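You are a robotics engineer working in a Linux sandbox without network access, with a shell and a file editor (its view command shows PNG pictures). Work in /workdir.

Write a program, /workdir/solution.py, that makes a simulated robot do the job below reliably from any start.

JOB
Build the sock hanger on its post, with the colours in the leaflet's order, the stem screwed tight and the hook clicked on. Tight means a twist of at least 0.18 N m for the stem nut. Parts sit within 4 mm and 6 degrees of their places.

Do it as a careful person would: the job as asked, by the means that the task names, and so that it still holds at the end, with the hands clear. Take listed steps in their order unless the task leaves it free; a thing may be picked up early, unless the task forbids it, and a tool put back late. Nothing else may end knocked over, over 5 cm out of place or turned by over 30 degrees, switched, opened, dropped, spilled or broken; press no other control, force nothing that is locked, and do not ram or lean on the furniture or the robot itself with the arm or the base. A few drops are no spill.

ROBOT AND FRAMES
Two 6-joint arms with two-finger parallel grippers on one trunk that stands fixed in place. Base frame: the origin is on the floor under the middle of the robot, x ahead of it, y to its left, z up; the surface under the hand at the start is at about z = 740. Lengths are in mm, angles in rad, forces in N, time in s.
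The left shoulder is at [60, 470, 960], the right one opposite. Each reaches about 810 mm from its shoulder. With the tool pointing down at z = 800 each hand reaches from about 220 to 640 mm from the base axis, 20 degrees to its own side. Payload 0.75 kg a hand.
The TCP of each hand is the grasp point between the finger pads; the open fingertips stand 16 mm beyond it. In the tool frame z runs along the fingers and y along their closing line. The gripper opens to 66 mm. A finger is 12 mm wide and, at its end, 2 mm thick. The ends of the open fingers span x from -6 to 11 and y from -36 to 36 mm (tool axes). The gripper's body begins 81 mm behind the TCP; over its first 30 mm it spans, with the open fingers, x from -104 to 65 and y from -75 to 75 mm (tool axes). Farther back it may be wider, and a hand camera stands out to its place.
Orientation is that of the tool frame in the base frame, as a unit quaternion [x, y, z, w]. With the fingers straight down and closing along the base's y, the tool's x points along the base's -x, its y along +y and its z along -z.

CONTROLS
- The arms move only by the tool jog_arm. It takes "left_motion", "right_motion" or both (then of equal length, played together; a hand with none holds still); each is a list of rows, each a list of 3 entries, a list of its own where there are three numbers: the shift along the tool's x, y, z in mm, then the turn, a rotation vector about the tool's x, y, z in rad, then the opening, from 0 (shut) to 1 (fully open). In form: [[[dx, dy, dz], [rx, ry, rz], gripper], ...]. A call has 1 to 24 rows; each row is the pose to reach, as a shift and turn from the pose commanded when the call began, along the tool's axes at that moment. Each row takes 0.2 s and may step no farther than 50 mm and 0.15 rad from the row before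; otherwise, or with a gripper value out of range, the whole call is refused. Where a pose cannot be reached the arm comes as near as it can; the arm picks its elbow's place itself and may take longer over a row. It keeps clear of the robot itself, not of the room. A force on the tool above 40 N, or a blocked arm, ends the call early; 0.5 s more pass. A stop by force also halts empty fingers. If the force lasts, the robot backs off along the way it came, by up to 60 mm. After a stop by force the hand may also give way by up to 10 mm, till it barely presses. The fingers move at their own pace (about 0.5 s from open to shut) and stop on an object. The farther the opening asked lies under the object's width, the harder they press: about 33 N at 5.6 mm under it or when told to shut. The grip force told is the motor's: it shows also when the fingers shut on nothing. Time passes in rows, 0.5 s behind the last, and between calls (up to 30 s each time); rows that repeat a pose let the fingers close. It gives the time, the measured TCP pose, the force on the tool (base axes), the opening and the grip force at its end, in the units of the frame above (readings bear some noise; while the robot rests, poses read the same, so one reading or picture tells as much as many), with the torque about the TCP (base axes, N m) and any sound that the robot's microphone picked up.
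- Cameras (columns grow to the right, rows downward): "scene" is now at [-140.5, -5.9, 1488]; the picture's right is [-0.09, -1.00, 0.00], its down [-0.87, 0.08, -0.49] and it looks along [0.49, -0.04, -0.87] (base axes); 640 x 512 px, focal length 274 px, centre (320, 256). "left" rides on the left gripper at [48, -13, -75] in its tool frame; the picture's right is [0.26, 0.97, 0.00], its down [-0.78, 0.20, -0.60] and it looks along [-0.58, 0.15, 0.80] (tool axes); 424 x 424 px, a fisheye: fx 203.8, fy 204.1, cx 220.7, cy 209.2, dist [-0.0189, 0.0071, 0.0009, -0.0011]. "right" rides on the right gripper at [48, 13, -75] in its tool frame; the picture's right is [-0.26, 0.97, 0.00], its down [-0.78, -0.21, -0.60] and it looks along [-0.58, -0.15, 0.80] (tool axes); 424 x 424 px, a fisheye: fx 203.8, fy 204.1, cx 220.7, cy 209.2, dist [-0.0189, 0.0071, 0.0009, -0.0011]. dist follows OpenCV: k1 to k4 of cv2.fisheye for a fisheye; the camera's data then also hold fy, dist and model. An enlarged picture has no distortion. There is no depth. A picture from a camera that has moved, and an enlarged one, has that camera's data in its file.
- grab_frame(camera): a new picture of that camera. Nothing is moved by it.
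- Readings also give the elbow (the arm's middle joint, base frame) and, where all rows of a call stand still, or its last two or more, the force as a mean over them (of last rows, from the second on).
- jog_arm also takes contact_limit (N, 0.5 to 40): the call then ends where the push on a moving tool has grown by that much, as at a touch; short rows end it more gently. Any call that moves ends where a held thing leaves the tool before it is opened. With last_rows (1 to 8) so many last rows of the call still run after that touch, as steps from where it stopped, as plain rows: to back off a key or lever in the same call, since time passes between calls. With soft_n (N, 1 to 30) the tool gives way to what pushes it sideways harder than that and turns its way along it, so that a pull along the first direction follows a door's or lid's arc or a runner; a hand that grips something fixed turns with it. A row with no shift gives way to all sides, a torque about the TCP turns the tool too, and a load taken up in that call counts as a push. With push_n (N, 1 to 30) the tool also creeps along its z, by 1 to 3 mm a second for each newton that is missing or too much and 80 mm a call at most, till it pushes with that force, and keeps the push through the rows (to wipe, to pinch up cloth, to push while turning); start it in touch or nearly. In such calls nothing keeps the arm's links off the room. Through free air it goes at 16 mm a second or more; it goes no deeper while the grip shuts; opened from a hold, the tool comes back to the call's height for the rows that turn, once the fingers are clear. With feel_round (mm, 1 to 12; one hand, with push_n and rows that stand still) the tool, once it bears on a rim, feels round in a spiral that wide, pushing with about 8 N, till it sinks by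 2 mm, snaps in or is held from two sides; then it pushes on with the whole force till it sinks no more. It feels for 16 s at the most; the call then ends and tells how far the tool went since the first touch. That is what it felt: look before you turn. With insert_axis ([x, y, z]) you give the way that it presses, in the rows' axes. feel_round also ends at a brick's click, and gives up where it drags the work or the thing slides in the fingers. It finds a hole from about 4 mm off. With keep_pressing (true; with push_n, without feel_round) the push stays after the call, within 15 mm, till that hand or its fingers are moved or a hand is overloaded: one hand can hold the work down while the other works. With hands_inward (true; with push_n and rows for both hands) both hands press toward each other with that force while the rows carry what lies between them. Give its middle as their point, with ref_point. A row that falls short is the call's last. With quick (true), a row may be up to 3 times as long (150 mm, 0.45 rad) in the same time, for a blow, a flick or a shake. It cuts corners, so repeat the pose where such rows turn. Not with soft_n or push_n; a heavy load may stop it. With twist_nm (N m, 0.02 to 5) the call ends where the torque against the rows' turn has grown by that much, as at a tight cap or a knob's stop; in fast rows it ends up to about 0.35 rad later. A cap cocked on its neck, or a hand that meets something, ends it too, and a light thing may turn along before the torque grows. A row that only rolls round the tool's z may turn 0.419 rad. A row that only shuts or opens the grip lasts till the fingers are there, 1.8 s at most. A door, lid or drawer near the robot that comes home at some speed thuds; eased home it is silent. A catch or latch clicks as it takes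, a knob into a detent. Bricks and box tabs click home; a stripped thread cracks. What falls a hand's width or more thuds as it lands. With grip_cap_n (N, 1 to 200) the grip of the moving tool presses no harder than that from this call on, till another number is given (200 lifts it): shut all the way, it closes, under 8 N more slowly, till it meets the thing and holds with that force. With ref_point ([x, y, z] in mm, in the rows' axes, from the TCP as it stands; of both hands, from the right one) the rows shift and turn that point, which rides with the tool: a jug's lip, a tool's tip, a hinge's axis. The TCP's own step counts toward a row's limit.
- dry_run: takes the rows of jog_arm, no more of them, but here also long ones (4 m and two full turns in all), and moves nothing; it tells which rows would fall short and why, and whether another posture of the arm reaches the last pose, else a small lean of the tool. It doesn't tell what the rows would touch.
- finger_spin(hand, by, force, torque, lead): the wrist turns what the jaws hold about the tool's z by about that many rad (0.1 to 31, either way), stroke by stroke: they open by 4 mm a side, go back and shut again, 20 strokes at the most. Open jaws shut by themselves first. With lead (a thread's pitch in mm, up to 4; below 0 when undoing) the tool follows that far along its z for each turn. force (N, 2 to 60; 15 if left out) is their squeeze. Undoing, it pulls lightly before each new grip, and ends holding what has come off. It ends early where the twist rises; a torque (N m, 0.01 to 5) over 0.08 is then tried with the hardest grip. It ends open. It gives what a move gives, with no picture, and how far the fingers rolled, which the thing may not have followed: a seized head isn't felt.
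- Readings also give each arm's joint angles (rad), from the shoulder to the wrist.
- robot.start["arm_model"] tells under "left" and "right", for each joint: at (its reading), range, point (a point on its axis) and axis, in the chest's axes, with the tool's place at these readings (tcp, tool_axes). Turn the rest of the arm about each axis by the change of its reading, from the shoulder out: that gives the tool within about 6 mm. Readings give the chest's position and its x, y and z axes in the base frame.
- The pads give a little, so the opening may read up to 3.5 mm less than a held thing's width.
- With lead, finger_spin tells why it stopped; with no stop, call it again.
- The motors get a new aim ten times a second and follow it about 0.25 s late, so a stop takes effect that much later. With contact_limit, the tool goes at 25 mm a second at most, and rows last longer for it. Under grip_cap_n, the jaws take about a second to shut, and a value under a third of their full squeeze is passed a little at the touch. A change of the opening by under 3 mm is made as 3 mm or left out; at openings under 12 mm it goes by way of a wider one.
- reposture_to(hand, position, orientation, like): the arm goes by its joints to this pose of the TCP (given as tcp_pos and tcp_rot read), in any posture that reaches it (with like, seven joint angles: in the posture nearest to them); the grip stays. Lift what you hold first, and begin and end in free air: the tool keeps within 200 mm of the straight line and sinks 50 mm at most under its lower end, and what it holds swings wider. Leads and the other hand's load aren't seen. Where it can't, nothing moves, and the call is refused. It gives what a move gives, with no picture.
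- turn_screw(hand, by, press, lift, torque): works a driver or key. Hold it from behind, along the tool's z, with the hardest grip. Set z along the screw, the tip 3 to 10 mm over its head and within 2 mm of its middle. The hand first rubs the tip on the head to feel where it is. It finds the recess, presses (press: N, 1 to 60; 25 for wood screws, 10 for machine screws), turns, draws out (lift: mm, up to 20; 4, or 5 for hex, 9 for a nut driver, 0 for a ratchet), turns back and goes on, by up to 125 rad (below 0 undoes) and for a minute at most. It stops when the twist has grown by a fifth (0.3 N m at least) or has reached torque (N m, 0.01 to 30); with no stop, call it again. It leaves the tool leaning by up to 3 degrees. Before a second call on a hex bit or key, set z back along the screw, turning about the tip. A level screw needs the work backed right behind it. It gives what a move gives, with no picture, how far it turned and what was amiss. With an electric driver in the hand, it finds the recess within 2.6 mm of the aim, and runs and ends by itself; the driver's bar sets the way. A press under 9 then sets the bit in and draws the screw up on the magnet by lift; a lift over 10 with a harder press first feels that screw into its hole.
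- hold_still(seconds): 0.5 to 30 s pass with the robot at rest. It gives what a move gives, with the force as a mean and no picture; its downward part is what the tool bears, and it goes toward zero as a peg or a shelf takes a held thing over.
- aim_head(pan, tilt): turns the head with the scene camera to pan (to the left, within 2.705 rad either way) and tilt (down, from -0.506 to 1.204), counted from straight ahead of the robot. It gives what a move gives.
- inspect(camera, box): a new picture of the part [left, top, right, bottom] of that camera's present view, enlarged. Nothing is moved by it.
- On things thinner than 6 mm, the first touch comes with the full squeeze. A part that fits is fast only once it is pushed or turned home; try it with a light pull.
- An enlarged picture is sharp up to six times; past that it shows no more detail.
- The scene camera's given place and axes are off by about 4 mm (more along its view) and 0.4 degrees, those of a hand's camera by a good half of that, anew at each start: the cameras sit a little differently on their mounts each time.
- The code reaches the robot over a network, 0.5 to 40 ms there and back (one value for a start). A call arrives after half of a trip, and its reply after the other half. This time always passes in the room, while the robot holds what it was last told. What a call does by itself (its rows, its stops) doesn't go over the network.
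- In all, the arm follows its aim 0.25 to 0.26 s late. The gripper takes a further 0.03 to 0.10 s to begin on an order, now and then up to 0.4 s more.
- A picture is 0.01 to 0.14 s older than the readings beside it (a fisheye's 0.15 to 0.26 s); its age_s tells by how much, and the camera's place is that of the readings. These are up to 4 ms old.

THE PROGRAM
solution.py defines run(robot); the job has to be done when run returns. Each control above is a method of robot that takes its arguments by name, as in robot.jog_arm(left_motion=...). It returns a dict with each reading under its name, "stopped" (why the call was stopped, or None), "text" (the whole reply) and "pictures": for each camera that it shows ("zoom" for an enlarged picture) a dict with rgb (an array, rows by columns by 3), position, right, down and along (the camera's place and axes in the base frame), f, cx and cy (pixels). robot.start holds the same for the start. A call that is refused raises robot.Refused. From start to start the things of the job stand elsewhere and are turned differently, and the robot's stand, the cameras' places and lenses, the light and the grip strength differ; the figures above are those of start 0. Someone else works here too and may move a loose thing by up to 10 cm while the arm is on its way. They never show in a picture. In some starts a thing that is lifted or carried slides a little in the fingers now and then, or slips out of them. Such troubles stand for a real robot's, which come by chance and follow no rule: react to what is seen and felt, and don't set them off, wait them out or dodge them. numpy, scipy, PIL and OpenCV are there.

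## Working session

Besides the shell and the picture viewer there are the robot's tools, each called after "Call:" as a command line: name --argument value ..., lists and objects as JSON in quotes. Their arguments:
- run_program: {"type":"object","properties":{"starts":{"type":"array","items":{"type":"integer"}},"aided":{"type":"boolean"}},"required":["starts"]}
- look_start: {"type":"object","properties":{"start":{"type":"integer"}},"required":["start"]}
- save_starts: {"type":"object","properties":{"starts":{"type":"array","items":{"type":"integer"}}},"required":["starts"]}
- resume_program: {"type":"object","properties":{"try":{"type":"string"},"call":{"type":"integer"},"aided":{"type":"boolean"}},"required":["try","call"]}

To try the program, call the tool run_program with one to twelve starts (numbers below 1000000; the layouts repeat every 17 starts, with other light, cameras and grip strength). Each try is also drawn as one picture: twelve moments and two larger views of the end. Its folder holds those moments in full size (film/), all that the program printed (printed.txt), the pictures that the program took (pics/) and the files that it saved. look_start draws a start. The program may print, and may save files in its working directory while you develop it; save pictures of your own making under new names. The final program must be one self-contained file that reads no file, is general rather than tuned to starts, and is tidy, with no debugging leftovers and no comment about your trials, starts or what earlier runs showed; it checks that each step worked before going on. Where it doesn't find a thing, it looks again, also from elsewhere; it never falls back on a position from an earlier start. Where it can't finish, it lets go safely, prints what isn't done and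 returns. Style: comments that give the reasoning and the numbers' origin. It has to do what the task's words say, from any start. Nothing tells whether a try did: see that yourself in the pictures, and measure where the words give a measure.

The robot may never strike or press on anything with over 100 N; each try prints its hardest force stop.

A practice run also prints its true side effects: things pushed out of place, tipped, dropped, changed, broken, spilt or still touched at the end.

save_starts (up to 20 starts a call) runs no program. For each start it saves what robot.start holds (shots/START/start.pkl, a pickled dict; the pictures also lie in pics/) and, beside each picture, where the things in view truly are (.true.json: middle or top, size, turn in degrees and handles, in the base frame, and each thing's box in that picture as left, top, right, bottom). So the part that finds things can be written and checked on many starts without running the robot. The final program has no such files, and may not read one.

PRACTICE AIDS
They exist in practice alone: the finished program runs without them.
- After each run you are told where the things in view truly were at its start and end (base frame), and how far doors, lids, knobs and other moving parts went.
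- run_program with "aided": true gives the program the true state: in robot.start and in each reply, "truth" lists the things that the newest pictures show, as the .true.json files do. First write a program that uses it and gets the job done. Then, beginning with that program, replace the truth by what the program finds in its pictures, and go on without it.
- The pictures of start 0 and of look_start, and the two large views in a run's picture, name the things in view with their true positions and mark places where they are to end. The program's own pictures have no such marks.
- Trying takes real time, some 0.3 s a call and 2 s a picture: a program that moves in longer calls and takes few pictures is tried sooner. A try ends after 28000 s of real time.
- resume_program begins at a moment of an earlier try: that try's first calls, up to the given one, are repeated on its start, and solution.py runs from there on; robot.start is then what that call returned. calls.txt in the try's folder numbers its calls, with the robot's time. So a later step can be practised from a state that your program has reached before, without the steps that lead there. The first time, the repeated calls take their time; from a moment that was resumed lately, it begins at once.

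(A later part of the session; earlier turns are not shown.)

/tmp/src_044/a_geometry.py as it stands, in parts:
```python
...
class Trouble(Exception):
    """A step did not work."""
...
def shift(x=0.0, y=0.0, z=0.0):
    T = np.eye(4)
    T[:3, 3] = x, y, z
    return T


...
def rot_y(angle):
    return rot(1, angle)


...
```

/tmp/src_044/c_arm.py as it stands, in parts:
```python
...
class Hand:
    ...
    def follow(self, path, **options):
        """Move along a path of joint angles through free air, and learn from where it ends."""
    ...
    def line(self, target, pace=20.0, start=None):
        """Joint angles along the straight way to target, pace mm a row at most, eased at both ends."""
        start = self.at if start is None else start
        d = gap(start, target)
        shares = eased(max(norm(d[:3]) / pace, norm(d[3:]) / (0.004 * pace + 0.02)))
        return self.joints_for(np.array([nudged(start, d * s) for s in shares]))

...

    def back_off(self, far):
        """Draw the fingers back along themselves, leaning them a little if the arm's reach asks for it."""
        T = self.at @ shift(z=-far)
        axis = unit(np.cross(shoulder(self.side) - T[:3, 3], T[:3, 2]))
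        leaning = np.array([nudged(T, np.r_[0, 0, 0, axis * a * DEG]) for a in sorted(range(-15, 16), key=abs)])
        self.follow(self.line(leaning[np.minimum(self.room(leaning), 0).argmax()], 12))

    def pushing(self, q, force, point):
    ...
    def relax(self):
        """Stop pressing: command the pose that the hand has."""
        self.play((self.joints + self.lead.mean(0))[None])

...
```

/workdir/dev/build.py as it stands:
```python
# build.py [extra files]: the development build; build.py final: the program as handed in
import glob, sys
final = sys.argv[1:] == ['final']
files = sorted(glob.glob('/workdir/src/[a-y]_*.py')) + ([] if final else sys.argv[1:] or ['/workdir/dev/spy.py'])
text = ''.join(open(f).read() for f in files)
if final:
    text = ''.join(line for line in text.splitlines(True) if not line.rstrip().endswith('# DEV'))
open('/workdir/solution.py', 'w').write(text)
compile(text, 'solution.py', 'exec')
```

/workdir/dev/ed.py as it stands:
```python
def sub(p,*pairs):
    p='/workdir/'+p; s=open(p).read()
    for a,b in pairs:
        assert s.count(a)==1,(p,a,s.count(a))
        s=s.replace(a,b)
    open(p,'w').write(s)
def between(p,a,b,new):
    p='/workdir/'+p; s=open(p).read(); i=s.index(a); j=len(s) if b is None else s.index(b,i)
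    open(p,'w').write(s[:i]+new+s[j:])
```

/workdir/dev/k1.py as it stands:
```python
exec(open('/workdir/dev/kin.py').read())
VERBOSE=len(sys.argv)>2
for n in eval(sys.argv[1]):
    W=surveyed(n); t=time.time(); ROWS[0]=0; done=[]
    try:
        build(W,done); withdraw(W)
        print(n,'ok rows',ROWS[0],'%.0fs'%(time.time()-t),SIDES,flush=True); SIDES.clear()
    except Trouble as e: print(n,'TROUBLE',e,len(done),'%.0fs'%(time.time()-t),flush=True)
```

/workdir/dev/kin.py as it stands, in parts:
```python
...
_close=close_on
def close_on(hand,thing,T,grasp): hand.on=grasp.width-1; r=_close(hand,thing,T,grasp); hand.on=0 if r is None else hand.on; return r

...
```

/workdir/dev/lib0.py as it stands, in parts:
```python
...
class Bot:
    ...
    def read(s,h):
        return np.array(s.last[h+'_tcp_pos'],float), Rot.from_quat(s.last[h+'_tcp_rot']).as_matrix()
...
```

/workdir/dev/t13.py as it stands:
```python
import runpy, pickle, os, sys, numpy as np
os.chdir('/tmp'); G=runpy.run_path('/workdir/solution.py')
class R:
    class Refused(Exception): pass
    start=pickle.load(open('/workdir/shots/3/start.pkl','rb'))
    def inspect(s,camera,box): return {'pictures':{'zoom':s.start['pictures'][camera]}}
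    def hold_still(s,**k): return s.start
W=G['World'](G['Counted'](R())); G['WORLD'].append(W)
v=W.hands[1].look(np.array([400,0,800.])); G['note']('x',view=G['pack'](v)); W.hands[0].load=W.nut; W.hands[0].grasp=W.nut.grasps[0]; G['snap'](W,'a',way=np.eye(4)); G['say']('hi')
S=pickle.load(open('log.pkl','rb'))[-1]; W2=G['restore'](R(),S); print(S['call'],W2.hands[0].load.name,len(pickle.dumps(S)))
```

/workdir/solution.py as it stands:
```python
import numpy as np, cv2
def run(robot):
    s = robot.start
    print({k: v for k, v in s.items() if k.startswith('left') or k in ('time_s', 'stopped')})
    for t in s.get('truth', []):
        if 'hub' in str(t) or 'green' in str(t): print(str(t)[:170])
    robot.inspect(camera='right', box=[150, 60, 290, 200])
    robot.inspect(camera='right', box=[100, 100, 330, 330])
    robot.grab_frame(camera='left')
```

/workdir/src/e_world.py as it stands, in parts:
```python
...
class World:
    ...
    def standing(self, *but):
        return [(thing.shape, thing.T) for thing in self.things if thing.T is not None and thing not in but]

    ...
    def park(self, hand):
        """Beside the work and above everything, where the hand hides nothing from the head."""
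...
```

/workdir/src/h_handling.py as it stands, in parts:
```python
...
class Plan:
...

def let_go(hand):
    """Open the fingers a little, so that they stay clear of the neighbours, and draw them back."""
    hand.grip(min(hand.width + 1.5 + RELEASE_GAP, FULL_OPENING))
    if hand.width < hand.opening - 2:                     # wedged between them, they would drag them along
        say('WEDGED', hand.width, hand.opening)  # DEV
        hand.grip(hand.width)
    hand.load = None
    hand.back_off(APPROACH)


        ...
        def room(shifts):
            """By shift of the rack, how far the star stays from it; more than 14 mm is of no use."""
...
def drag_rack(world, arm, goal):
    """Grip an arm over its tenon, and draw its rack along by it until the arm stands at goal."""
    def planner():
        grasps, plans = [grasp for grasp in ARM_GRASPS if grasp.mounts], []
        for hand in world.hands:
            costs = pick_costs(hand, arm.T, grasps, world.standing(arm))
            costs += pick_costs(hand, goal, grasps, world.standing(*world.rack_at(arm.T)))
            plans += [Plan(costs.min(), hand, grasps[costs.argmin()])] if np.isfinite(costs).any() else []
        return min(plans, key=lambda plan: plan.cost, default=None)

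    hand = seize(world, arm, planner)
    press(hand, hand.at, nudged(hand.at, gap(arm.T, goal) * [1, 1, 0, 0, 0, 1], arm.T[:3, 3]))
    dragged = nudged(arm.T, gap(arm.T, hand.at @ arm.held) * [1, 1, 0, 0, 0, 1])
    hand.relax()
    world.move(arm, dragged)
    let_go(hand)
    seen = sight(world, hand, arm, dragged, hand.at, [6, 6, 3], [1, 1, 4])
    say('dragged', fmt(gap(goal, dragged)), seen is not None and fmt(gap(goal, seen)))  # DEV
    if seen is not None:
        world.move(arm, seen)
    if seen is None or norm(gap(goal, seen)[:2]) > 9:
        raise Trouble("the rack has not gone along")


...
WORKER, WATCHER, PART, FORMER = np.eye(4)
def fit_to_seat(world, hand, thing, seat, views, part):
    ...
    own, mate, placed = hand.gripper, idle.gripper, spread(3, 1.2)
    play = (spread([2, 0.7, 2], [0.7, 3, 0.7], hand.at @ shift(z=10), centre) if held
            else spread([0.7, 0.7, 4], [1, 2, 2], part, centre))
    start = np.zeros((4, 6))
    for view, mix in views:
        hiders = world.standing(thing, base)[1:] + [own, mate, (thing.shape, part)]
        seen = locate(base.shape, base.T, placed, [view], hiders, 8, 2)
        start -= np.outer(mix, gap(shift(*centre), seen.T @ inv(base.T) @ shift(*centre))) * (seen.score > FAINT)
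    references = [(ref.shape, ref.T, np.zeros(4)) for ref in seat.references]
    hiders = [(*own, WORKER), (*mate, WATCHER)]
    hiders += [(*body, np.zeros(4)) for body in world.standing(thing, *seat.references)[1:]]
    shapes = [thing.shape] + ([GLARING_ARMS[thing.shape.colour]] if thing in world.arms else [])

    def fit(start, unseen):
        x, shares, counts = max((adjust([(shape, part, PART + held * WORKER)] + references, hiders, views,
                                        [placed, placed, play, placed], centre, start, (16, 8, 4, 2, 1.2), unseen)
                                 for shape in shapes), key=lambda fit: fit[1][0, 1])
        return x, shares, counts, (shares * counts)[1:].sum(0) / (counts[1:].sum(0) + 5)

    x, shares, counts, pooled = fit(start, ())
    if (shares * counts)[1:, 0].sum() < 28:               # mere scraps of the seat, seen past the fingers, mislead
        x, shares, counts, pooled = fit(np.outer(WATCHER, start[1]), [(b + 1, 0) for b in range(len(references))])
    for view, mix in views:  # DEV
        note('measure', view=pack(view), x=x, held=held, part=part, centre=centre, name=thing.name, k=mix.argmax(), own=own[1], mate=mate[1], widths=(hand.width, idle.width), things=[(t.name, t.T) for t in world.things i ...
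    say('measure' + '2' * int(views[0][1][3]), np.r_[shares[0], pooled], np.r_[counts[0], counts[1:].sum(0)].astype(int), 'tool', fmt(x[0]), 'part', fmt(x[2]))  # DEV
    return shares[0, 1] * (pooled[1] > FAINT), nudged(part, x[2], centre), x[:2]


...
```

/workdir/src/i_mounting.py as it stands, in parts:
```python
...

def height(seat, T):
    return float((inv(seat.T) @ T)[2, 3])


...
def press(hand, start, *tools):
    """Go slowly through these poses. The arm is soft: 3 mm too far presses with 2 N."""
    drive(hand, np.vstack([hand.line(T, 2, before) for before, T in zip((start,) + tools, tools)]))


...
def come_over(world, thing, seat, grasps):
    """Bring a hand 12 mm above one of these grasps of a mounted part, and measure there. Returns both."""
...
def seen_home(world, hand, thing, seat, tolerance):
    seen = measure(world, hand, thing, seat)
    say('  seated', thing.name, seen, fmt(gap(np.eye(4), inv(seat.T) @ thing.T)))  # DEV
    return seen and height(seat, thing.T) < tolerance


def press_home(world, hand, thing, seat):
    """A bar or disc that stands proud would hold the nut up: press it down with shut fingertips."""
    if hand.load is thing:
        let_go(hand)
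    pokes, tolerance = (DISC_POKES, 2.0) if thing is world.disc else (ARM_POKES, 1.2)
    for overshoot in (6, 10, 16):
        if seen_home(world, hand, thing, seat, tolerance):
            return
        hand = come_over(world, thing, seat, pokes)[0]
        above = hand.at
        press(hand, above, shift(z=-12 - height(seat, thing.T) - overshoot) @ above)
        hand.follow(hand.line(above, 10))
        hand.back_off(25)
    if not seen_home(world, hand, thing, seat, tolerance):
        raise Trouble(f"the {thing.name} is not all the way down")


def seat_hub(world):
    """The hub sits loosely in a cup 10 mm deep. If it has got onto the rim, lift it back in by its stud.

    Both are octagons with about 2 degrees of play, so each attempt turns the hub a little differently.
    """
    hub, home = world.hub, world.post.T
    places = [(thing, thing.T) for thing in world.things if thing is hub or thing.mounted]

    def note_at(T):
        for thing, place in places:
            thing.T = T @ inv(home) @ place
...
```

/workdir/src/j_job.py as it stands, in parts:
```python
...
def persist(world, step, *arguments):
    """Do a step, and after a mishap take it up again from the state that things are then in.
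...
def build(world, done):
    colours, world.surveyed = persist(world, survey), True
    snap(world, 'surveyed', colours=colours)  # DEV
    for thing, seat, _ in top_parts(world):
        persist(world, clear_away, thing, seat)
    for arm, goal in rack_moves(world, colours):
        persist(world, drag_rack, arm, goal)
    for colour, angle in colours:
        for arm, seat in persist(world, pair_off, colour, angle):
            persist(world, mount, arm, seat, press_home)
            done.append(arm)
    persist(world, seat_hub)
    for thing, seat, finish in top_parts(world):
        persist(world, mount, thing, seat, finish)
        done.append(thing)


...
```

```bash
cd /workdir && python3 - <<'E'
exec(open('/workdir/dev/ed.py').read())
sub('src/c_arm.py',
('''    def back_off(self, far):
        """Draw the fingers back along themselves, leaning them a little if the arm's reach asks for it."""
        T = self.at @ shift(z=-far)
''','''    def back_off(self, far, rise=0):
        """Draw the fingers back along themselves, leaning them a little if the arm's reach asks for it.

        The shoulder lags when it starts to lift, so fingertips that are low over loose work rise first.
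        """
        T = self.at @ shift(z=-far)
'''),
('''        self.follow(self.line(leaning[np.minimum(self.room(leaning), 0).argmax()], 12))
''','''        if rise:
            self.follow(self.line(shift(z=rise) @ self.at, 6))
        self.follow(self.line(leaning[np.minimum(self.room(leaning), 0).argmax()], 12))
'''))
sub('src/h_handling.py',
('def let_go(hand):','def let_go(hand, rise=0):'),
('''    hand.load = None
    hand.back_off(APPROACH)
''','''    hand.load = None
    hand.back_off(APPROACH, rise)
'''),
('''    references = [(ref.shape, ref.T, np.zeros(4)) for ref in seat.references]
    hiders = [(*own, WORKER), (*mate, WATCHER)]
    hiders += [(*body, np.zeros(4)) for body in world.standing(thing, *seat.references)[1:]]
''','''    known = seat.references
    if thing in world.arms and not held:                  # the other arms hide the hub, so they stand in for it
        known = known + [arm for arm in world.arms if arm.mounted and arm is not thing]
    references = [(ref.shape, ref.T, np.zeros(4)) for ref in known]
    hiders = [(*own, WORKER), (*mate, WATCHER)]
    hiders += [(*body, np.zeros(4)) for body in world.standing(thing, *known)[1:]]
'''),
('refs=[r.name for r in seat.references]','refs=[r.name for r in known]'))
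between('src/i_mounting.py','def press_home(','def seat_hub(','''def press_home(world, hand, thing, seat):
    """A bar or disc that stands proud would hold the nut up: press it down with shut fingertips.

    The cameras tell its height to about 0.5 mm, at worst to 3. So what has borne the hardest
    press counts as home unless it plainly is not.
    """
    if hand.load is thing:
        hand.relax()
        let_go(hand, LIFT_OFF)
    pokes, home, tolerance = ((DISC_POKES, seat.T, 2.0) if thing is world.disc
                              else (ARM_POKES, seat.T @ rot_y(SEATED_DROOP), 1.5))
    for overshoot in (6, 10, 16):
        if seen_home(world, hand, thing, seat, tolerance):
            break
        hand = come_over(world, thing, seat, pokes)[0]
        above = hand.at
        press(hand, above, shift(z=-12 - height(seat, thing.T) - overshoot) @ above)
        hand.follow(hand.line(above, 10))
        hand.back_off(25)
        thing.T = home
    else:
        if not seen_home(world, hand, thing, seat, 4.0):
            raise Trouble(f"the {thing.name} is not all the way down")
    thing.T = home


''')
sub('src/i_mounting.py',
('''def height(seat, T):''','''LIFT_OFF = 20.0               # takes fingertips from the hub's top to above the bars
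SEATED_DROOP = 1.3 * DEG      # what the play in its socket lets a peg arm hang by


def height(seat, T):'''),
('''                hand.relax()
                let_go(hand)
        finally''','''                hand.relax()
                let_go(hand, LIFT_OFF)
        finally'''))
sub('src/j_job.py',
('''            persist(world, mount, arm, seat, press_home)
            done.append(arm)
    persist(world, seat_hub)
''','''            persist(world, mount, arm, seat, press_home)
            done.append(arm)
            persist(world, seat_hub)
'''))
E
grep -h "seated" runs/0{36,39,44}_*/say.txt | grep -v "peg arm" | awk '{$1="";print}' | sort | head -120
```

```text
 seated disc True [ 0.07 -0.75 0.71] mm [ 0.16 -0.39 0.71] deg
 seated disc True [ 0.51 -0.66 0.68] mm [ 0.69 0.04 -179.28] deg
 seated disc True [ 0.72 -0.63 0.55] mm [ 0.47 0.17 -0.01] deg
 seated disc True [ 0.82 -0.39 -0.02] mm [ 0.5 0.06 -89.96] deg
 seated disc True [-0.2 0.2 0.62] mm [ 0.04 -0.27 8.57] deg
 seated disc True [-0.26 -0.09 0.76] mm [ 0.17 0.04 -2.21] deg
 seated disc True [-0.3 -0.44 0.47] mm [0.49 0.21 0.44] deg
 seated disc True [-0.37 0.56 0.52] mm [ 0.43 0.39 -79.31] deg
 seated disc True [-0.43 1.41 0.41] mm [ 0.09 -0.03 -81.69] deg
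 seated disc True [-0.54 0.62 0.32] mm [-0.21 -0.14 25.57] deg
 seated disc True [-0.54 0.63 0.66] mm [ 0.07 -0.23 0.33] deg
 seated disc True [-0.6 -0.29 0.96] mm [-0.2 -0.75 -9.06] deg
 seated disc True [-0.7 -0.38 0.68] mm [ 0.19 -0.54 153.36] deg
 seated disc True [-0.71 0.46 0.6 ] mm [ 0.37 0.02 50.92] deg
 seated disc True [-0.75 0.67 0.56] mm [0.39 0.3 5.15] deg
 seated disc True [-0.79 0.22 0.64] mm [ 0.23 -0.17 -19.99] deg
 seated disc True [-0.81 0.78 0.27] mm [-0.03 -0.35 1.31] deg
 seated disc True [-0.85 0.17 0.59] mm [ 0.66 -0. 52.31] deg
 seated disc True [-0.88 0.45 0.68] mm [ 0.07 0.29 -89.58] deg
 seated disc True [-0.98 0.41 0.85] mm [ 0.27 -0.26 -27.09] deg
 seated disc True [-1.16 0.5 0.44] mm [ -0.1 0.26 -47.97] deg
 seated disc True [-1.32 0.78 1.41] mm [ 0.82 0.59 11.96] deg
 seated disc True [0.33 0.6 0.52] mm [ 0.03 -0.13 60.11] deg
 seated disc True [0.72 0.33 0.71] mm [ 0.55 -0.13 -90.52] deg
 seated hook True [ 0.06 -0.25 -0.32] mm [ 1.07 -1.52 89.73] deg
 seated hook True [ 0.06 0.16 -0.02] mm [ -0.28 -0.64 -179.92] deg
 seated hook True [ 0.11 -0.03 -0.4 ] mm [ 0.24 -0.29 160.93] deg
 seated hook True [ 0.19 -0.22 -0.27] mm [ 0.37 0.62 20.7 ] deg
 seated hook True [ 0.2 -0.42 -0.5 ] mm [ 0.22 0.93 19.7 ] deg
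 seated hook True [ 0.23 -0.3 0.74] mm [ 0.66 -0.27 89.66] deg
 seated hook True [ 0.25 0.03 -0.22] mm [ 0.03 0.6 109.4 ] deg
 seated hook True [ 0.29 0.06 -0.5 ] mm [ 2.41 -1.98 169.64] deg
 seated hook True [ 0.31 0.26 -0.04] mm [ 0.44 -0.34 159.57] deg
 seated hook True [ 0.36 0.05 -1.18] mm [-0.2 0.91 10.27] deg
 seated hook True [ 0.48 -0.24 -0.71] mm [ 1.84 1.22 159.21] deg
 seated hook True [ 0.54 -0.32 -0.94] mm [ 1. -0.13 110.04] deg
 seated hook True [-0. 0.5 0.59] mm [ -0.23 1.47 159.91] deg
 seated hook True [-0.04 -0.27 1.73] mm [ -2.64 0.72 110.26] deg
 seated hook True [-0.04 0.01 0.28] mm [ 0.19 -0.22 90.48] deg
 seated hook True [-0.05 -0.17 -0.75] mm [ 0.63 -0.63 89.38] deg
 seated hook True [-0.13 0.17 0.78] mm [ 0.38 -0.51 120.09] deg
 seated hook True [-0.19 0.1 -0.04] mm [-1.11 -0.18 91.03] deg
 seated hook True [-0.49 -0.26 0.39] mm [ 0.3 -1.22 90.19] deg
 seated hook True [0.01 0.32 0.35] mm [ -1.45 0.5 108.96] deg
 seated hook True [0.02 0.01 0.68] mm [ 0.47 -0.82 -159.92] deg
 seated hook True [0.19 0.16 0.31] mm [ 0. 0.34 109.5 ] deg
 seated hook True [0.25 0.73 1.75] mm [ -0.4 0.32 110.48] deg
 seated hook True [0.45 0.1 0.24] mm [-1.31 -0.59 88.63] deg
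 seated stem nut True [ 0.55 -0.84 -0.3 ] mm [-0.14 -0.22 -0.22] deg
 seated stem nut True [ 0.66 -2.18 0.53] mm [ 1.35 0.16 -0.38] deg
 seated stem nut True [ 0.82 -1.62 0.88] mm [ 0.27 0.53 -1.05] deg
 seated stem nut True [ 1.14 -1.49 0.74] mm [ 1.16 -0.18 -0.11] deg
 seated stem nut True [-0.19 -0.73 0.69] mm [ 0.15 -0.18 0.32] deg
 seated stem nut True [-0.24 -0.42 0.21] mm [-0.03 -0.31 -0.46] deg
 seated stem nut True [-0.28 -0.03 0.79] mm [0.76 0.22 0.02] deg
 seated stem nut True [-0.37 -0.02 0.37] mm [-0.07 0.66 -0. ] deg
 seated stem nut True [-0.37 -0.22 0.49] mm [-0.32 0.34 -0.68] deg
 seated stem nut True [-0.52 0.38 -0.26] mm [-0.82 -0.41 0.34] deg
 seated stem nut True [-0.7 -0.27 0.03] mm [-0.63 0.22 -0. ] deg
 seated stem nut True [-0.71 1.18 0.62] mm [-1.4 0.08 0.61] deg
 seated stem nut True [-0.76 0.39 1.14] mm [-0.7 -0.41 0.29] deg
 seated stem nut True [-0.89 0.22 0.23] mm [ 0.19 -1.27 -0.11] deg
 seated stem nut True [-1.17 -0.53 0.27] mm [-0.32 -0.51 -0.01] deg
 seated stem nut True [-1.27 -0.43 -0.34] mm [ 0.16 0.29 -0.03] deg
 seated stem nut True [-1.34 -0.08 1.02] mm [ 0.7 -0.4 -0.52] deg
 seated stem nut True [-1.39 1.32 0.8 ] mm [-1.51 0.11 -0.05] deg
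 seated stem nut True [0.11 0.41 0.84] mm [ 0.21 -0.49 0.63] deg
 seated stem nut True [0.14 0.62 0.4 ] mm [-1.53 0.47 1.45] deg
 seated stem nut True [0.28 1.6 0.26] mm [ 0.05 -0.38 -1.74] deg
 seated stem nut True [0.3 0.13 0.51] mm [-0.97 -0.15 0.13] deg
 seated stem nut True [0.32 1.07 0.2 ] mm [-0.27 0.32 -0.13] deg
 seated stem nut True [0.62 0.37 1.52] mm [-0.32 0.46 -0.5 ] deg
```

```bash
cd /workdir && export OMP_NUM_THREADS=1 OPENBLAS_NUM_THREADS=1 && python3 dev/build.py && python3 dev/t13.py; cat dev/fake.py | head -40; timeout 500 python3 dev/k1.py '[6]' 2>&1 | tail -20
```

```text
1 stem nut 6895
exec(open('/workdir/dev/base.py').read())
class FakeRobot:
    class Refused(Exception): pass
    def __init__(s,n): s.start=pickle.load(open('/workdir/shots/%d/start.pkl'%n,'rb'))
def layout(n):
    W=World(FakeRobot(n)); W.things=W.things[:1]; things=[]
    for f in glob.glob('/workdir/shots/%d/pics/*.true.json'%n):
        for t in json.load(open(f))['things']:
            if not any(t['name']==u['name'] and t['centre']==u['centre'] for u in things): things.append(t)
    W.arms=[]
    for t in things:
        x,y,z=t['centre']; a=t['yaw']*DEG; n_=t['name']
        if 'peg arm' in n_:
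            c=n_.split()[0]; T=shift(x,y,0)@rot_z(a)@shift(-66)@RACK_RESTS[0][0]
            W.arms.append(W.add(c,ARMS[c],T,grasps=ARM_GRASPS)); W.add('rack',RACK,T@rot_y(-2*DEG))
        elif 'hub' in n_: W.hub=W.add('hub',HUB,shift(x,y,823)); W.add('post',POST,W.hub.T); W.add('leaflet',LEAFLET,shift(x+215,y,740)@LEAFLET_LEAN)
        elif 'disc' in n_: W.disc=W.add('disc',DISC,shift(x,y,740),DISC_RESTS,DISC_GRASPS)
        elif 'nut' in n_: W.nut=W.add('nut',NUT,shift(x,y)@rot_z(a+np.pi)@shift(-33)@NUT_RESTS[0][0],NUT_RESTS,NUT_GRASPS)
        elif 'hook' in n_: W.hook=W.add('hook',HOOK,shift(x,y,z-747)@rot_z(a-np.pi/2)@shift(-45)@HOOK_RESTS[0][0],HOOK_RESTS,HOOK_GRASPS)
        elif 'board' in n_: W.add('board',BOARD,shift(x,y,740)@rot_z(a+np.pi/2))
    return W
def gname(g): 
    z=g.T[:3,2]; p=apply(g.T,[3,0,10]); return 'x%.0f/%+.0f%s'%(p[0],np.arctan2(z[0],-z[2])/DEG,'t' if g.T[0,0]<0 else 'o')

def surveyed(n):
    W=World(FakeRobot(n)); D=pickle.load(open('/workdir/dev/worlds.pkl','rb'))[n]; k=len(W.things)
    for th,(name,T) in zip(W.things,D): th.T=T
    assert [t.name for t in W.things]==[d[0] for d in D], [d[0] for d in D]
    return W
  File "/workdir/src/j_job.py", line 93, in build
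    persist(world, clear_away, thing, seat)
    ~~~~~~~^^^^^^^^^^^^^^^^^^^^^^^^^^^^^^^^
  File "/workdir/src/j_job.py", line 39, in persist
    regroup(world, keep=mishaps % 2 == 1)
    ~~~~~~~^^^^^^^^^^^^^^^^^^^^^^^^^^^^^^
  File "/workdir/src/j_job.py", line 26, in regroup
    seat_hub(world)
    ~~~~~~~~^^^^^^^
  File "/workdir/src/i_mounting.py", line 219, in seat_hub
    view = world.look(apply(home, HUB.corners), 15)
  File "/workdir/src/e_world.py", line 98, in look
    view = self.link.enlarge("scene", self.head.project(apply(inv(self.head_fix), points)), margin, 85)
  File "/workdir/src/c_arm.py", line 111, in enlarge
    return View(self.ask("inspect", camera=camera, box=box)["pictures"]["zoom"])
                ~~~~~~~~^^^^^^^^^^^^^^^^^^^^^^^^^^^^^^^^^^^
  File "/workdir/src/c_arm.py", line 94, in ask
    return getattr(self.robot, name)(**arguments)
           ~~~~~~~^^^^^^^^^^^^^^^^^^
AttributeError: 'FakeRobot' object has no attribute 'inspect'
```

```bash
cd /workdir && export OMP_NUM_THREADS=1 OPENBLAS_NUM_THREADS=1 && python3 - <<'E'
exec(open('/workdir/dev/ed.py').read())
sub('dev/kin.py',("def close_on(hand,thing,T,grasp): hand.on=grasp.width-1; r=_close(hand,thing,T,grasp);","def seat_hub(W):\n    for h in W.hands: W.park(h)\ndef close_on(hand,T,grasp): hand.on=grasp.width-1; r=_close(hand,T,grasp);"))
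E
timeout 500 python3 dev/k1.py '[6,3]' 2>&1 | tail -20
```

```text
    rack green peg arm [-5.45] [ 0 10 10] [14.] 8.0
    stroke left 16 lean 30
The stem nut is down, and tightened with 1.00 N m.
6 ok rows 4057 70s [68, 57, 43, 56, 28, 72, 57, 57, 43, 28, 23]
    stroke right 17 lean 40
The stem nut is down, and tightened with 1.00 N m.
3 ok rows 4019 51s [68, 68, 43, 48, 72, 57, 57, 57, 70, 70, 41]
```

Call:
run_program --starts '[382,385,386,387]'

```text
start 382: the program ran to its end; ended at 1510 s after 1108 calls; force stops 0; side effects: none; picture: runs/048_start382/film.png
truly, at the start (base frame, mm): blue peg arm middle [443.0, 234.0, 785.0], turned 3.0 degrees; green peg arm middle [442.0, -320.0, 785.0], turned 20.0 degrees; yellow peg arm middle [438.0, 322.0, 785.0], turned 3.0 degrees; pink peg arm middle [472.0, -403.0, 785.0], turned 20.0 degrees; blue peg arm middle [427.0, -279.0, 785.0], turned 20.0 degrees; green peg arm middle [441.0, 278.0, 785.0], turned 3.0 degrees; yellow peg arm middle [457.0, -362.0, 785.0], turned 20.0 degrees; pink peg arm middle [446.0, 190.0, 785.0], turned 3.0 degrees; locking disc middle [717.0, 340.0, 749.0], turned -150.0 degrees; stem nut middle [647.0, 73.0, 754.0], turned -157.0 degrees; swivel hook middle [483.0, -215.0, 747.0], turned -117.0 degrees; eight-sided hub middle [530.0, 0.0, 831.0], turned -90.0 degrees; arm rack middle [416.0, 255.0, 774.0], turned -87.0 degrees; arm rack middle [425.0, -349.0, 774.0], turned -70.0 degrees
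truly, at the end (base frame, mm): blue peg arm middle [533.0, 96.0, 799.0], turned 88.0 degrees; green peg arm middle [596.0, -70.0, 799.0], turned -47.0 degrees; yellow peg arm middle [626.0, -3.0, 799.0], turned -2.0 degrees; pink peg arm middle [460.0, -66.0, 799.0], turned -136.0 degrees; blue peg arm middle [528.0, -96.0, 799.0], turned -92.0 degrees; green peg arm middle [464.0, 70.0, 799.0], turned 134.0 degrees; yellow peg arm middle [434.0, 2.0, 799.0], turned 178.0 degrees; pink peg arm middle [600.0, 66.0, 799.0], turned 44.0 degrees; locking disc middle [530.0, -1.0, 846.0], turned 116.0 degrees; stem nut middle [530.0, 0.0, 888.0], turned 147.0 degrees; swivel hook middle [530.0, 0.0, 952.0], turned 150.0 degrees; arm rack middle [428.0, -347.0, 774.0], turned -68.0 degrees; arm rack middle [421.0, 255.0, 774.0], turned -87.0 degrees; peg board middle [615.0, -310.0, 751.0], turned -90.0 degrees
The stem nut is down, and tightened with 0.45 N m.
The sock hanger is built.

start 385: the program ran to its end; ended at 1613 s after 1085 calls; force stops 0; side effects: none; picture: runs/048_start385/film.png
truly, at the start (base frame, mm): blue peg arm middle [361.0, 306.0, 785.0], turned -1.0 degrees; green peg arm middle [360.0, -264.0, 785.0], turned -2.0 degrees; yellow peg arm middle [362.0, 394.0, 785.0], turned -1.0 degrees; pink peg arm middle [357.0, -352.0, 785.0], turned -2.0 degrees; blue peg arm middle [361.0, -220.0, 785.0], turned -2.0 degrees; green peg arm middle [361.0, 350.0, 785.0], turned -1.0 degrees; yellow peg arm middle [358.0, -308.0, 785.0], turned -2.0 degrees; pink peg arm middle [361.0, 262.0, 785.0], turned -1.0 degrees; locking disc middle [615.0, 296.0, 749.0], turned -81.0 degrees; stem nut middle [314.0, -405.0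, 754.0], turned 112.0 degrees; swivel hook middle [572.0, -201.0, 753.0], turned 87.0 degrees; eight-sided hub middle [480.0, 50.0, 831.0], turned -90.0 degrees; arm rack middle [336.0, 329.0, 774.0], turned -91.0 degrees; arm rack middle [333.0, -285.0, 774.0], turned -92.0 degrees
truly, at the end (base frame, mm): blue peg arm middle [482.0, 146.0, 799.0], turned 89.0 degrees; green peg arm middle [547.0, -19.0, 799.0], turned -46.0 degrees; yellow peg arm middle [384.0, 52.0, 799.0], turned 179.0 degrees; pink peg arm middle [411.0, -17.0, 799.0], turned -136.0 degrees; blue peg arm middle [478.0, -46.0, 799.0], turned -91.0 degrees; green peg arm middle [414.0, 120.0, 799.0], turned 134.0 degrees; yellow peg arm middle [576.0, 48.0, 799.0], turned -1.0 degrees; pink peg arm middle [550.0, 116.0, 799.0], turned 44.0 degrees; locking disc middle [481.0, 50.0, 846.0], turned -124.0 degrees; stem nut middle [480.0, 50.0, 888.0], turned -101.0 degrees; swivel hook middle [480.0, 50.0, 952.0], turned 111.0 degrees; arm rack middle [339.0, 326.0, 774.0], turned -91.0 degrees; arm rack middle [338.0, -283.0, 774.0], turned -91.0 degrees
The stem nut is down, and tightened with 0.44 N m.
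The sock hanger is built.

start 386: the program ran to its end; ended at 1328 s after 913 calls; force stops 0; side effects: none; picture: runs/048_start386/film.png
truly, at the start (base frame, mm): blue peg arm middle [362.0, 320.0, 785.0], turned -4.0 degrees; green peg arm middle [370.0, -253.0, 785.0], turned -3.0 degrees; yellow peg arm middle [368.0, 407.0, 785.0], turned -4.0 degrees; pink peg arm middle [365.0, -340.0, 785.0], turned -3.0 degrees; blue peg arm middle [372.0, -209.0, 785.0], turned -3.0 degrees; green peg arm middle [365.0, 364.0, 785.0], turned -4.0 degrees; yellow peg arm middle [368.0, -297.0, 785.0], turned -3.0 degrees; pink peg arm middle [358.0, 276.0, 785.0], turned -4.0 degrees; locking disc middle [511.0, 306.0, 749.0], turned 91.0 degrees; stem nut middle [274.0, -102.0, 754.0], turned -113.0 degrees; swivel hook middle [343.0, -71.0, 747.0], turned -47.0 degrees; eight-sided hub middle [430.0, 50.0, 831.0], turned -90.0 degrees; arm rack middle [338.0, 344.0, 774.0], turned -94.0 degrees; arm rack middle [343.0, -273.0, 774.0], turned -93.0 degrees; peg board middle [515.0, -260.0, 751.0], turned -90.0 degrees
truly, at the end (base frame, mm): blue peg arm middle [433.0, 146.0, 799.0], turned 88.0 degrees; green peg arm middle [364.0, 120.0, 799.0], turned 133.0 degrees; yellow peg arm middle [526.0, 47.0, 799.0], turned -2.0 degrees; pink peg arm middle [360.0, -16.0, 799.0], turned -137.0 degrees; blue peg arm middle [427.0, -46.0, 799.0], turned -92.0 degrees; green peg arm middle [496.0, -20.0, 799.0], turned -47.0 degrees; yellow peg arm middle [334.0, 53.0, 799.0], turned 178.0 degrees; pink peg arm middle [500.0, 116.0, 799.0], turned 43.0 degrees; locking disc middle [429.0, 50.0, 846.0], turned 97.0 degrees; stem nut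 middle [430.0, 50.0, 888.0], turned -106.0 degrees; swivel hook middle [430.0, 50.0, 952.0], turned 91.0 degrees; arm rack middle [342.0, 337.0, 774.0], turned -94.0 degrees; arm rack middle [350.0, -271.0, 774.0], turned -93.0 degrees; peg board middle [515.0, -260.0, 751.0], turned -90.0 degrees
The stem nut is down, and tightened with 0.63 N m.
The sock hanger is built.

start 387: the program ran to its end; ended at 1425 s after 1003 calls; force stops 0; side effects: none; picture: runs/048_start387/film.png
truly, at the start (base frame, mm): blue peg arm middle [442.0, 212.0, 785.0], turned 22.0 degrees; green peg arm middle [377.0, -203.0, 785.0], turned -8.0 degrees; yellow peg arm middle [408.0, 294.0, 785.0], turned 22.0 degrees; pink peg arm middle [364.0, -290.0, 785.0], turned -8.0 degrees; blue peg arm middle [383.0, -159.0, 785.0], turned -8.0 degrees; green peg arm middle [425.0, 253.0, 785.0], turned 22.0 degrees; yellow peg arm middle [371.0, -246.0, 785.0], turned -8.0 degrees; pink peg arm middle [459.0, 172.0, 785.0], turned 22.0 degrees; locking disc middle [640.0, 174.0, 749.0], turned 55.0 degrees; stem nut middle [537.0, -110.0, 754.0], turned -51.0 degrees; swivel hook middle [658.0, -314.0, 747.0], turned -113.0 degrees; eight-sided hub middle [480.0, 50.0, 831.0], turned -90.0 degrees; arm rack middle [348.0, -221.0, 774.0], turned -98.0 degrees; arm rack middle [410.0, 223.0, 774.0], turned -68.0 degrees; peg board middle [565.0, -260.0, 751.0], turned -90.0 degrees
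truly, at the end (base frame, mm): blue peg arm middle [482.0, 146.0, 799.0], turned 89.0 degrees; green peg arm middle [546.0, -20.0, 799.0], turned -46.0 degrees; yellow peg arm middle [576.0, 48.0, 799.0], turned -2.0 degrees; pink peg arm middle [410.0, -16.0, 799.0], turned -136.0 degrees; blue peg arm middle [477.0, -46.0, 799.0], turned -91.0 degrees; green peg arm middle [414.0, 120.0, 799.0], turned 134.0 degrees; yellow peg arm middle [384.0, 52.0, 799.0], turned 179.0 degrees; pink peg arm middle [550.0, 116.0, 799.0], turned 44.0 degrees; locking disc middle [480.0, 50.0, 846.0], turned 48.0 degrees; stem nut middle [480.0, 50.0, 888.0], turned -179.0 degrees; swivel hook middle [480.0, 50.0, 952.0], turned -179.0 degrees; arm rack middle [399.0, 255.0, 774.0], turned -51.0 degrees; arm rack middle [353.0, -221.0, 774.0], turned -98.0 degrees; peg board middle [565.0, -260.0, 751.0], turned -90.0 degrees
Trying again, since no free way for the left hand.
The stem nut is down, and tightened with 0.43 N m.
The sock hanger is built.
```

```bash
cd /workdir && rm -rf /tmp/src_048 && cp -r src /tmp/src_048 && for d in runs/048_*; do echo == $d; grep -E "TROUBLE|seated|hanger|HEARD|WEDGED" $d/say.txt | cut -c1-150; done
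```

```text
== runs/048_start382
 184   seated blue peg arm True [0.38 0.11 0.16] mm [ 0.37  0.83 -0.05] deg
 193 hanger 0.80 329 [-0.1   0.28 -0.17] mm [ 0.23  0.11 -0.6 ] deg
 287   seated blue peg arm True [0.25 0.69 0.41] mm [1.39 1.14 0.35] deg
 300 hanger 0.80 273 [ 0.33 -0.03 -0.18] mm [ 0.24  0.17 -1.3 ] deg
 369   seated green peg arm True [0.55 0.35 0.76] mm [0.52 1.26 0.06] deg
 379 hanger 0.80 225 [ 0.2  -0.12 -0.15] mm [ 0.25  0.2  -0.37] deg
 459   seated green peg arm True [0.36 0.12 4.07] mm [-0.9   0.34 -1.42] deg
 493   seated green peg arm True [ 0.39 -0.59  0.63] mm [ 0.27  1.28 -0.27] deg
 502 hanger 0.77 189 [ 0.63  0.13 -0.18] mm [0.2  0.16 0.2 ] deg
 619   seated yellow peg arm True [-0.67  0.26  0.35] mm [0.83 1.43 0.56] deg
 636 hanger 0.77 177 [ 0.13  0.19 -0.17] mm [0.33 0.27 1.42] deg
 721   seated yellow peg arm True [0.42 0.26 0.1 ] mm [-0.49  1.29 -0.  ] deg
 734 hanger 0.76 142 [ 0.32  0.22 -0.23] mm [0.36 0.34 1.41] deg
 828   seated pink peg arm True [-0.54  0.54  0.36] mm [-1.74  1.24 -0.19] deg
 844 hanger 0.70 100 [ 0.47  0.17 -0.12] mm [ 0.24  0.03 -0.51] deg
 920   seated pink peg arm True [1.17 0.05 7.28] mm [ 2.73  1.84 -0.53] deg
 951   seated pink peg arm True [ 0.51 -0.01  0.24] mm [ 1.01  1.01 -0.26] deg
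 962 hanger 0.58 55 [ 0.69  0.24 -0.21] mm [ 0.04  0.08 -0.23] deg
1028   seated disc True [ 0.11  0.35 -0.03] mm [  0.24  -0.13 -90.35] deg
1442   seated stem nut True [-0.09  0.35 -0.67] mm [-0.76 -0.05 -0.28] deg
1495 HEARD snap None
1500   seated hook True [ 0.08 -0.27 -0.35] mm [  0.14  -0.68 149.77] deg
== runs/048_start385
 202   seated blue peg arm True [ 0.46 -0.34  0.37] mm [-0.87  1.12  0.25] deg
 213 hanger 0.81 338 [ 0.22  0.01 -0.08] mm [0.21 0.11 0.66] deg
 295   seated blue peg arm True [0.53 0.05 0.83] mm [ 0.11  0.54 -0.01] deg
 305 hanger 0.80 268 [-0.12  0.18 -0.11] mm [ 0.09  0.16 -0.25] deg
 390   seated green peg arm True [0.51 0.25 0.86] mm [-1.76  0.81 -0.1 ] deg
 405 hanger 0.79 223 [-0.1   0.26 -0.09] mm [ 0.07  0.19 -0.44] deg
 490   seated green peg arm True [0.3  0.24 0.17] mm [ 1.85  0.94 -0.1 ] deg
 504 hanger 0.78 182 [ 0.09  0.53 -0.09] mm [ 0.07  0.09 -0.49] deg
 709   seated yellow peg arm True [ 0.56 -0.41  0.59] mm [-0.58  0.91  0.25] deg
 721 hanger 0.76 146 [ 0.45  0.13 -0.15] mm [-0.03  0.19 -2.29] deg
 814   seated yellow peg arm True [-0.95 -0.42  0.71] mm [1.54 1.37 0.55] deg
 830 hanger 0.73 131 [ 0.73  0.26 -0.16] mm [ 0.04  0.32 -0.9 ] deg
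 960   seated pink peg arm True [0.45 0.18 0.26] mm [-1.57  1.    0.17] deg
 974 hanger 0.72 99 [ 0.61  0.12 -0.14] mm [-0.11 -0.08  0.67] deg
1122   seated pink peg arm True [ 1.57 -0.01  6.48] mm [ 1.76  1.68 -0.34] deg
1157   seated pink peg arm True [0.04 0.21 0.02] mm [0.35 1.38 0.03] deg
1170 hanger 0.60 52 [ 0.57 -0.23 -0.12] mm [ 0.36 -0.25 -0.64] deg
1230   seated disc True [0.48 0.46 0.16] mm [  0.34  -0.17 -50.03] deg
1541   seated stem nut True [-0.89  0.24 -0.52] mm [ 0.44  0.1  -0.01] deg
1596 HEARD snap None
1602   seated hook True [ 0.12  0.07 -0.  ] mm [ -0.17   0.41 110.52] deg
== runs/048_start386
 202   seated blue peg arm True [0.35 0.22 0.72] mm [ 0.64  1.38 -0.  ] deg
 212 hanger 0.80 332 [ 0.18  0.02 -0.17] mm [ 0.01  0.17 -0.74] deg
 292   seated blue peg arm True [ 0.31 -0.29  0.61] mm [-0.07  1.27  0.26] deg
 304 hanger 0.79 277 [ 0.11 -0.1  -0.14] mm [0.06 0.21 0.08] deg
 401   seated green peg arm True [0.41 0.69 1.13] mm [2.17 0.75 0.63] deg
 411 hanger 0.77 238 [ 0.45  0.32 -0.14] mm [ 0.12  0.21 -0.85] deg
 478   seated green peg arm True [ 0.35  0.02 -0.07] mm [0.4  1.32 0.43] deg
 493 hanger 0.78 192 [ 0.1  -0.24 -0.12] mm [ 0.07  0.21 -0.74] deg
 559   seated yellow peg arm True [0.57 0.25 0.13] mm [-1.25  1.48  0.41] deg
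 572 hanger 0.77 160 [-0.08  0.68 -0.13] mm [ 0.12  0.13 -0.74] deg
 658   seated yellow peg arm True [-0.01  0.51 -0.01] mm [1.77 1.84 0.07] deg
 671 hanger 0.77 143 [-0.13  0.41 -0.13] mm [-0.1   0.11 -0.99] deg
 767   seated pink peg arm True [-1.88 -0.26  0.1 ] mm [-0.05  1.59 -0.1 ] deg
 781 hanger 0.74 95 [ 0.17  0.16 -0.13] mm [-0.15 -0.04 -0.47] deg
 857   seated pink peg arm True [ 0.08 -0.22  0.07] mm [-0.3   1.52  0.03] deg
 871 hanger 0.60 71 [ 0.08  0.23 -0.08] mm [-0.19 -0.11 -0.1 ] deg
 943   seated disc True [ 0.04 -0.41  0.09] mm [ 0.37 -0.31 -2.03] deg
1252   seated stem nut True [ 0.87 -0.72 -0.17] mm [ 0.48 -0.01  0.74] deg
1307 HEARD snap None
1312   seated hook True [-0.15 -0.09  0.88] mm [-0.56  0.1  89.89] deg
== runs/048_start387
 222   seated blue peg arm True [ 0.28 -0.54  0.64] mm [-2.03  1.68  0.17] deg
 236 hanger 0.80 334 [-0.12  0.05  0.06] mm [ 0.14 -0.26  0.82] deg
 304   seated blue peg arm True [ 0.06  0.21 -0.02] mm [ 0.81  2.1  -0.25] deg
 313 hanger 0.79 274 [0.02 0.47 0.01] mm [ 0.25 -0.27  0.42] deg
 403   seated green peg arm True [ 0.64 -0.26  0.7 ] mm [-1.95  0.58  0.32] deg
 417 hanger 0.76 231 [0.32 0.04 0.02] mm [ 0.27 -0.29 -0.54] deg
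 502   seated green peg arm True [-0.03  0.37 -0.06] mm [1.36 1.28 0.23] deg
 517 hanger 0.78 184 [-0.32  0.37 -0.  ] mm [ 0.28 -0.36 -0.29] deg
 584   seated yellow peg arm True [-0.53  0.13  0.47] mm [1.92 1.57 0.21] deg
 597 hanger 0.74 175 [-0.02  0.22  0.03] mm [ 0.13 -0.13 -1.41] deg
 666   seated yellow peg arm True [0.51 0.06 0.17] mm [-2.74  1.36  0.37] deg
 683 hanger 0.76 135 [ 0.04  0.03 -0.01] mm [-0.04 -0.03  0.54] deg
 787 TROUBLE no free way for the left hand 
 858   seated pink peg arm True [0.47 0.23 0.32] mm [-0.67  0.97 -0.09] deg
 872 hanger 0.70 98 [ 0.32  0.14 -0.03] mm [-0.19 -0.57  1.16] deg
 956   seated pink peg arm True [0.78 0.13 0.25] mm [ 2.44  1.03 -0.53] deg
 971 hanger 0.56 63 [0.13 0.14 0.05] mm [-0.12 -0.48  1.23] deg
1041   seated disc True [0.2  0.02 0.04] mm [ 0.18 -0.32  1.21] deg
1357   seated stem nut True [ 0.05 -0.39  0.18] mm [-0.15  0.26 -1.62] deg
1410 HEARD snap None
1416   seated hook True [-0.13 -0.16  0.31] mm [   0.29   -0.12 -179.94] deg
```

View /workdir/runs/048_start387/film.png

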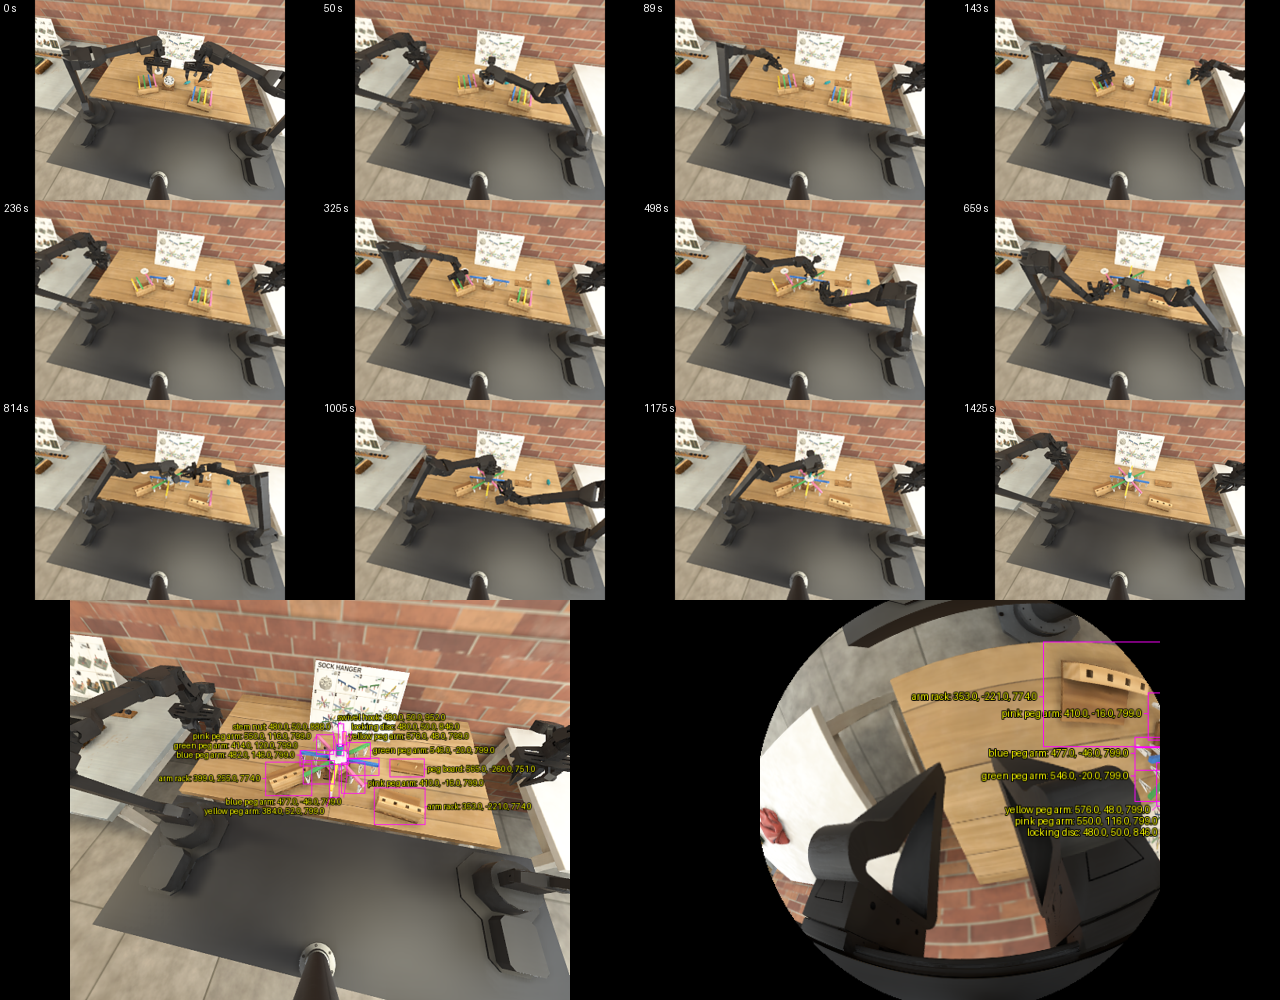

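```bash
cd /workdir && python3 dev/build.py final && python3 dev/unused.py; cp solution.py /tmp/solution_final_b.py; wc -l solution.py; grep -n "DEV\|say(\|note(\|snap(" solution.py | head; python3 -c "import ast;ast.parse(open('solution.py').read())"; head -40 solution.py; sed -n '/ 7[0-9][0-9] /p' runs/048_start387/say.txt | cut -c1-170
```

```text
unused: ['_']
undefined: []
long lines 0 120
[]
2623 solution.py
import functools
import itertools

import cv2
import numpy as np
from scipy.linalg import block_diag
from scipy.optimize import least_squares
from scipy.spatial import ConvexHull
from scipy.spatial.transform import Rotation

DEG = np.pi / 180
EX, EY, EZ = np.eye(3)


class Trouble(Exception):
    """A step did not work."""


# ---------------------------------------------------------------------------
# Poses: 4 x 4 matrices (or stacks of them), mm and rad
# ---------------------------------------------------------------------------

def unit(v):
    v = np.asarray(v, float)
    return v / np.maximum(np.linalg.norm(v, axis=-1, keepdims=True), 1e-12)


def norm(v):
    return float(np.linalg.norm(v))


def wrap(angle):
    return (angle + np.pi) % (2 * np.pi) - np.pi


def heading(v):
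    return np.arctan2(v[..., 1], v[..., 0])


def polar(r, angle, z=0.0):
 249   rack 701 0.66 -0.30 [7.9, 5.3, -1.6]
 701 way 4 [2.14 2.34 2.94]
 704 watch 105 15
 712 measure [0.72 0.76 0.66 0.67] [ 75 168  43 128] tool [-0.4  -0.15 -0.62] mm [ 0.48 -0.02 -1.35] deg part [ 0.92 -0.12  0.85] mm [ 0.22 -0.25  0.29] deg
 718 measure [0.74 0.76 0.67 0.67] [ 68 144  46 123] tool [-0.13 -0.22 -0.82] mm [-0.75 -0.07 -0.07] deg part [-0.17  0.7   0.32] mm [ 0.45 -0.06  0.01] deg
 728 watch 0 15
 737 measure2 [0.76 0.74 0.64 0.55] [144 211 123 136] tool [ 0.99 -1.5  -1.41] mm [0.65 0.58 0.07] deg part [ 0.02 -0.11 -0.76] mm [0.24 0.09 0.05] deg
 744 measure [0.75 0.79 0.69 0.54] [ 64 156  53 131] tool [-1.02  0.69  0.01] mm [-0.43 -0.15  0.13] deg part [-0.54  0.22  2.37] mm [-0.55 -0.45 -0.17] deg
 755 watch 60 25
 761 measure2 [0.78 0.63 0.53 0.66] [173 135 135  83] tool [ 1.51  0.53 -5.03] mm [-0.87 -0.65  0.01] deg part [ 1.3   0.2  -2.21] mm [ 0.15 -0.71  0.15] deg
 766   corner [ 3.18  2.68 -6.13] mm [0. 0. 0.] deg
 768   corner [-2.36 -3.89 -7.32] mm [0. 0. 0.] deg
 771   corner [-5.42 -6.59 -7.19] mm [0. 0. 0.] deg
 772   corner [-5.8  -7.13 -7.35] mm [0. 0. 0.] deg
 772   deep [-5.75  7.18 14.5 ] mm [ 0.56  0.86 -0.1 ] deg
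 773 measure [0.74 0.7  0.65 0.7 ] [71 47 60 97] tool [-0.94  0.06  7.02] mm [-0.   -0.06 -0.23] deg part [-0.32 -0.71 -0.06] mm [0.27 1.11 0.42] deg
 777 way 0 [inf]
 787 TROUBLE no free way for the left hand 
 795 way 4 [2.14 2.34 2.94]
1019 measure2 [0.4  0.43 0.74 0.69] [164 174 768 659] tool [-0.18  1.3  -1.97] mm [-1.19 -0.38  0.64] deg part [ 1.66 -0.2  -0.76] mm [-0.34 -2.02  0.21] deg
1019 measure2 [0.39 0.43 0.74 0.69] [168 178 768 659] tool [-1.12  1.32  0.91] mm [-1.24 -0.41  0.75] deg part [ 0.87 -0.22  0.5 ] mm [-0.36 -1.59  0.24] deg
```

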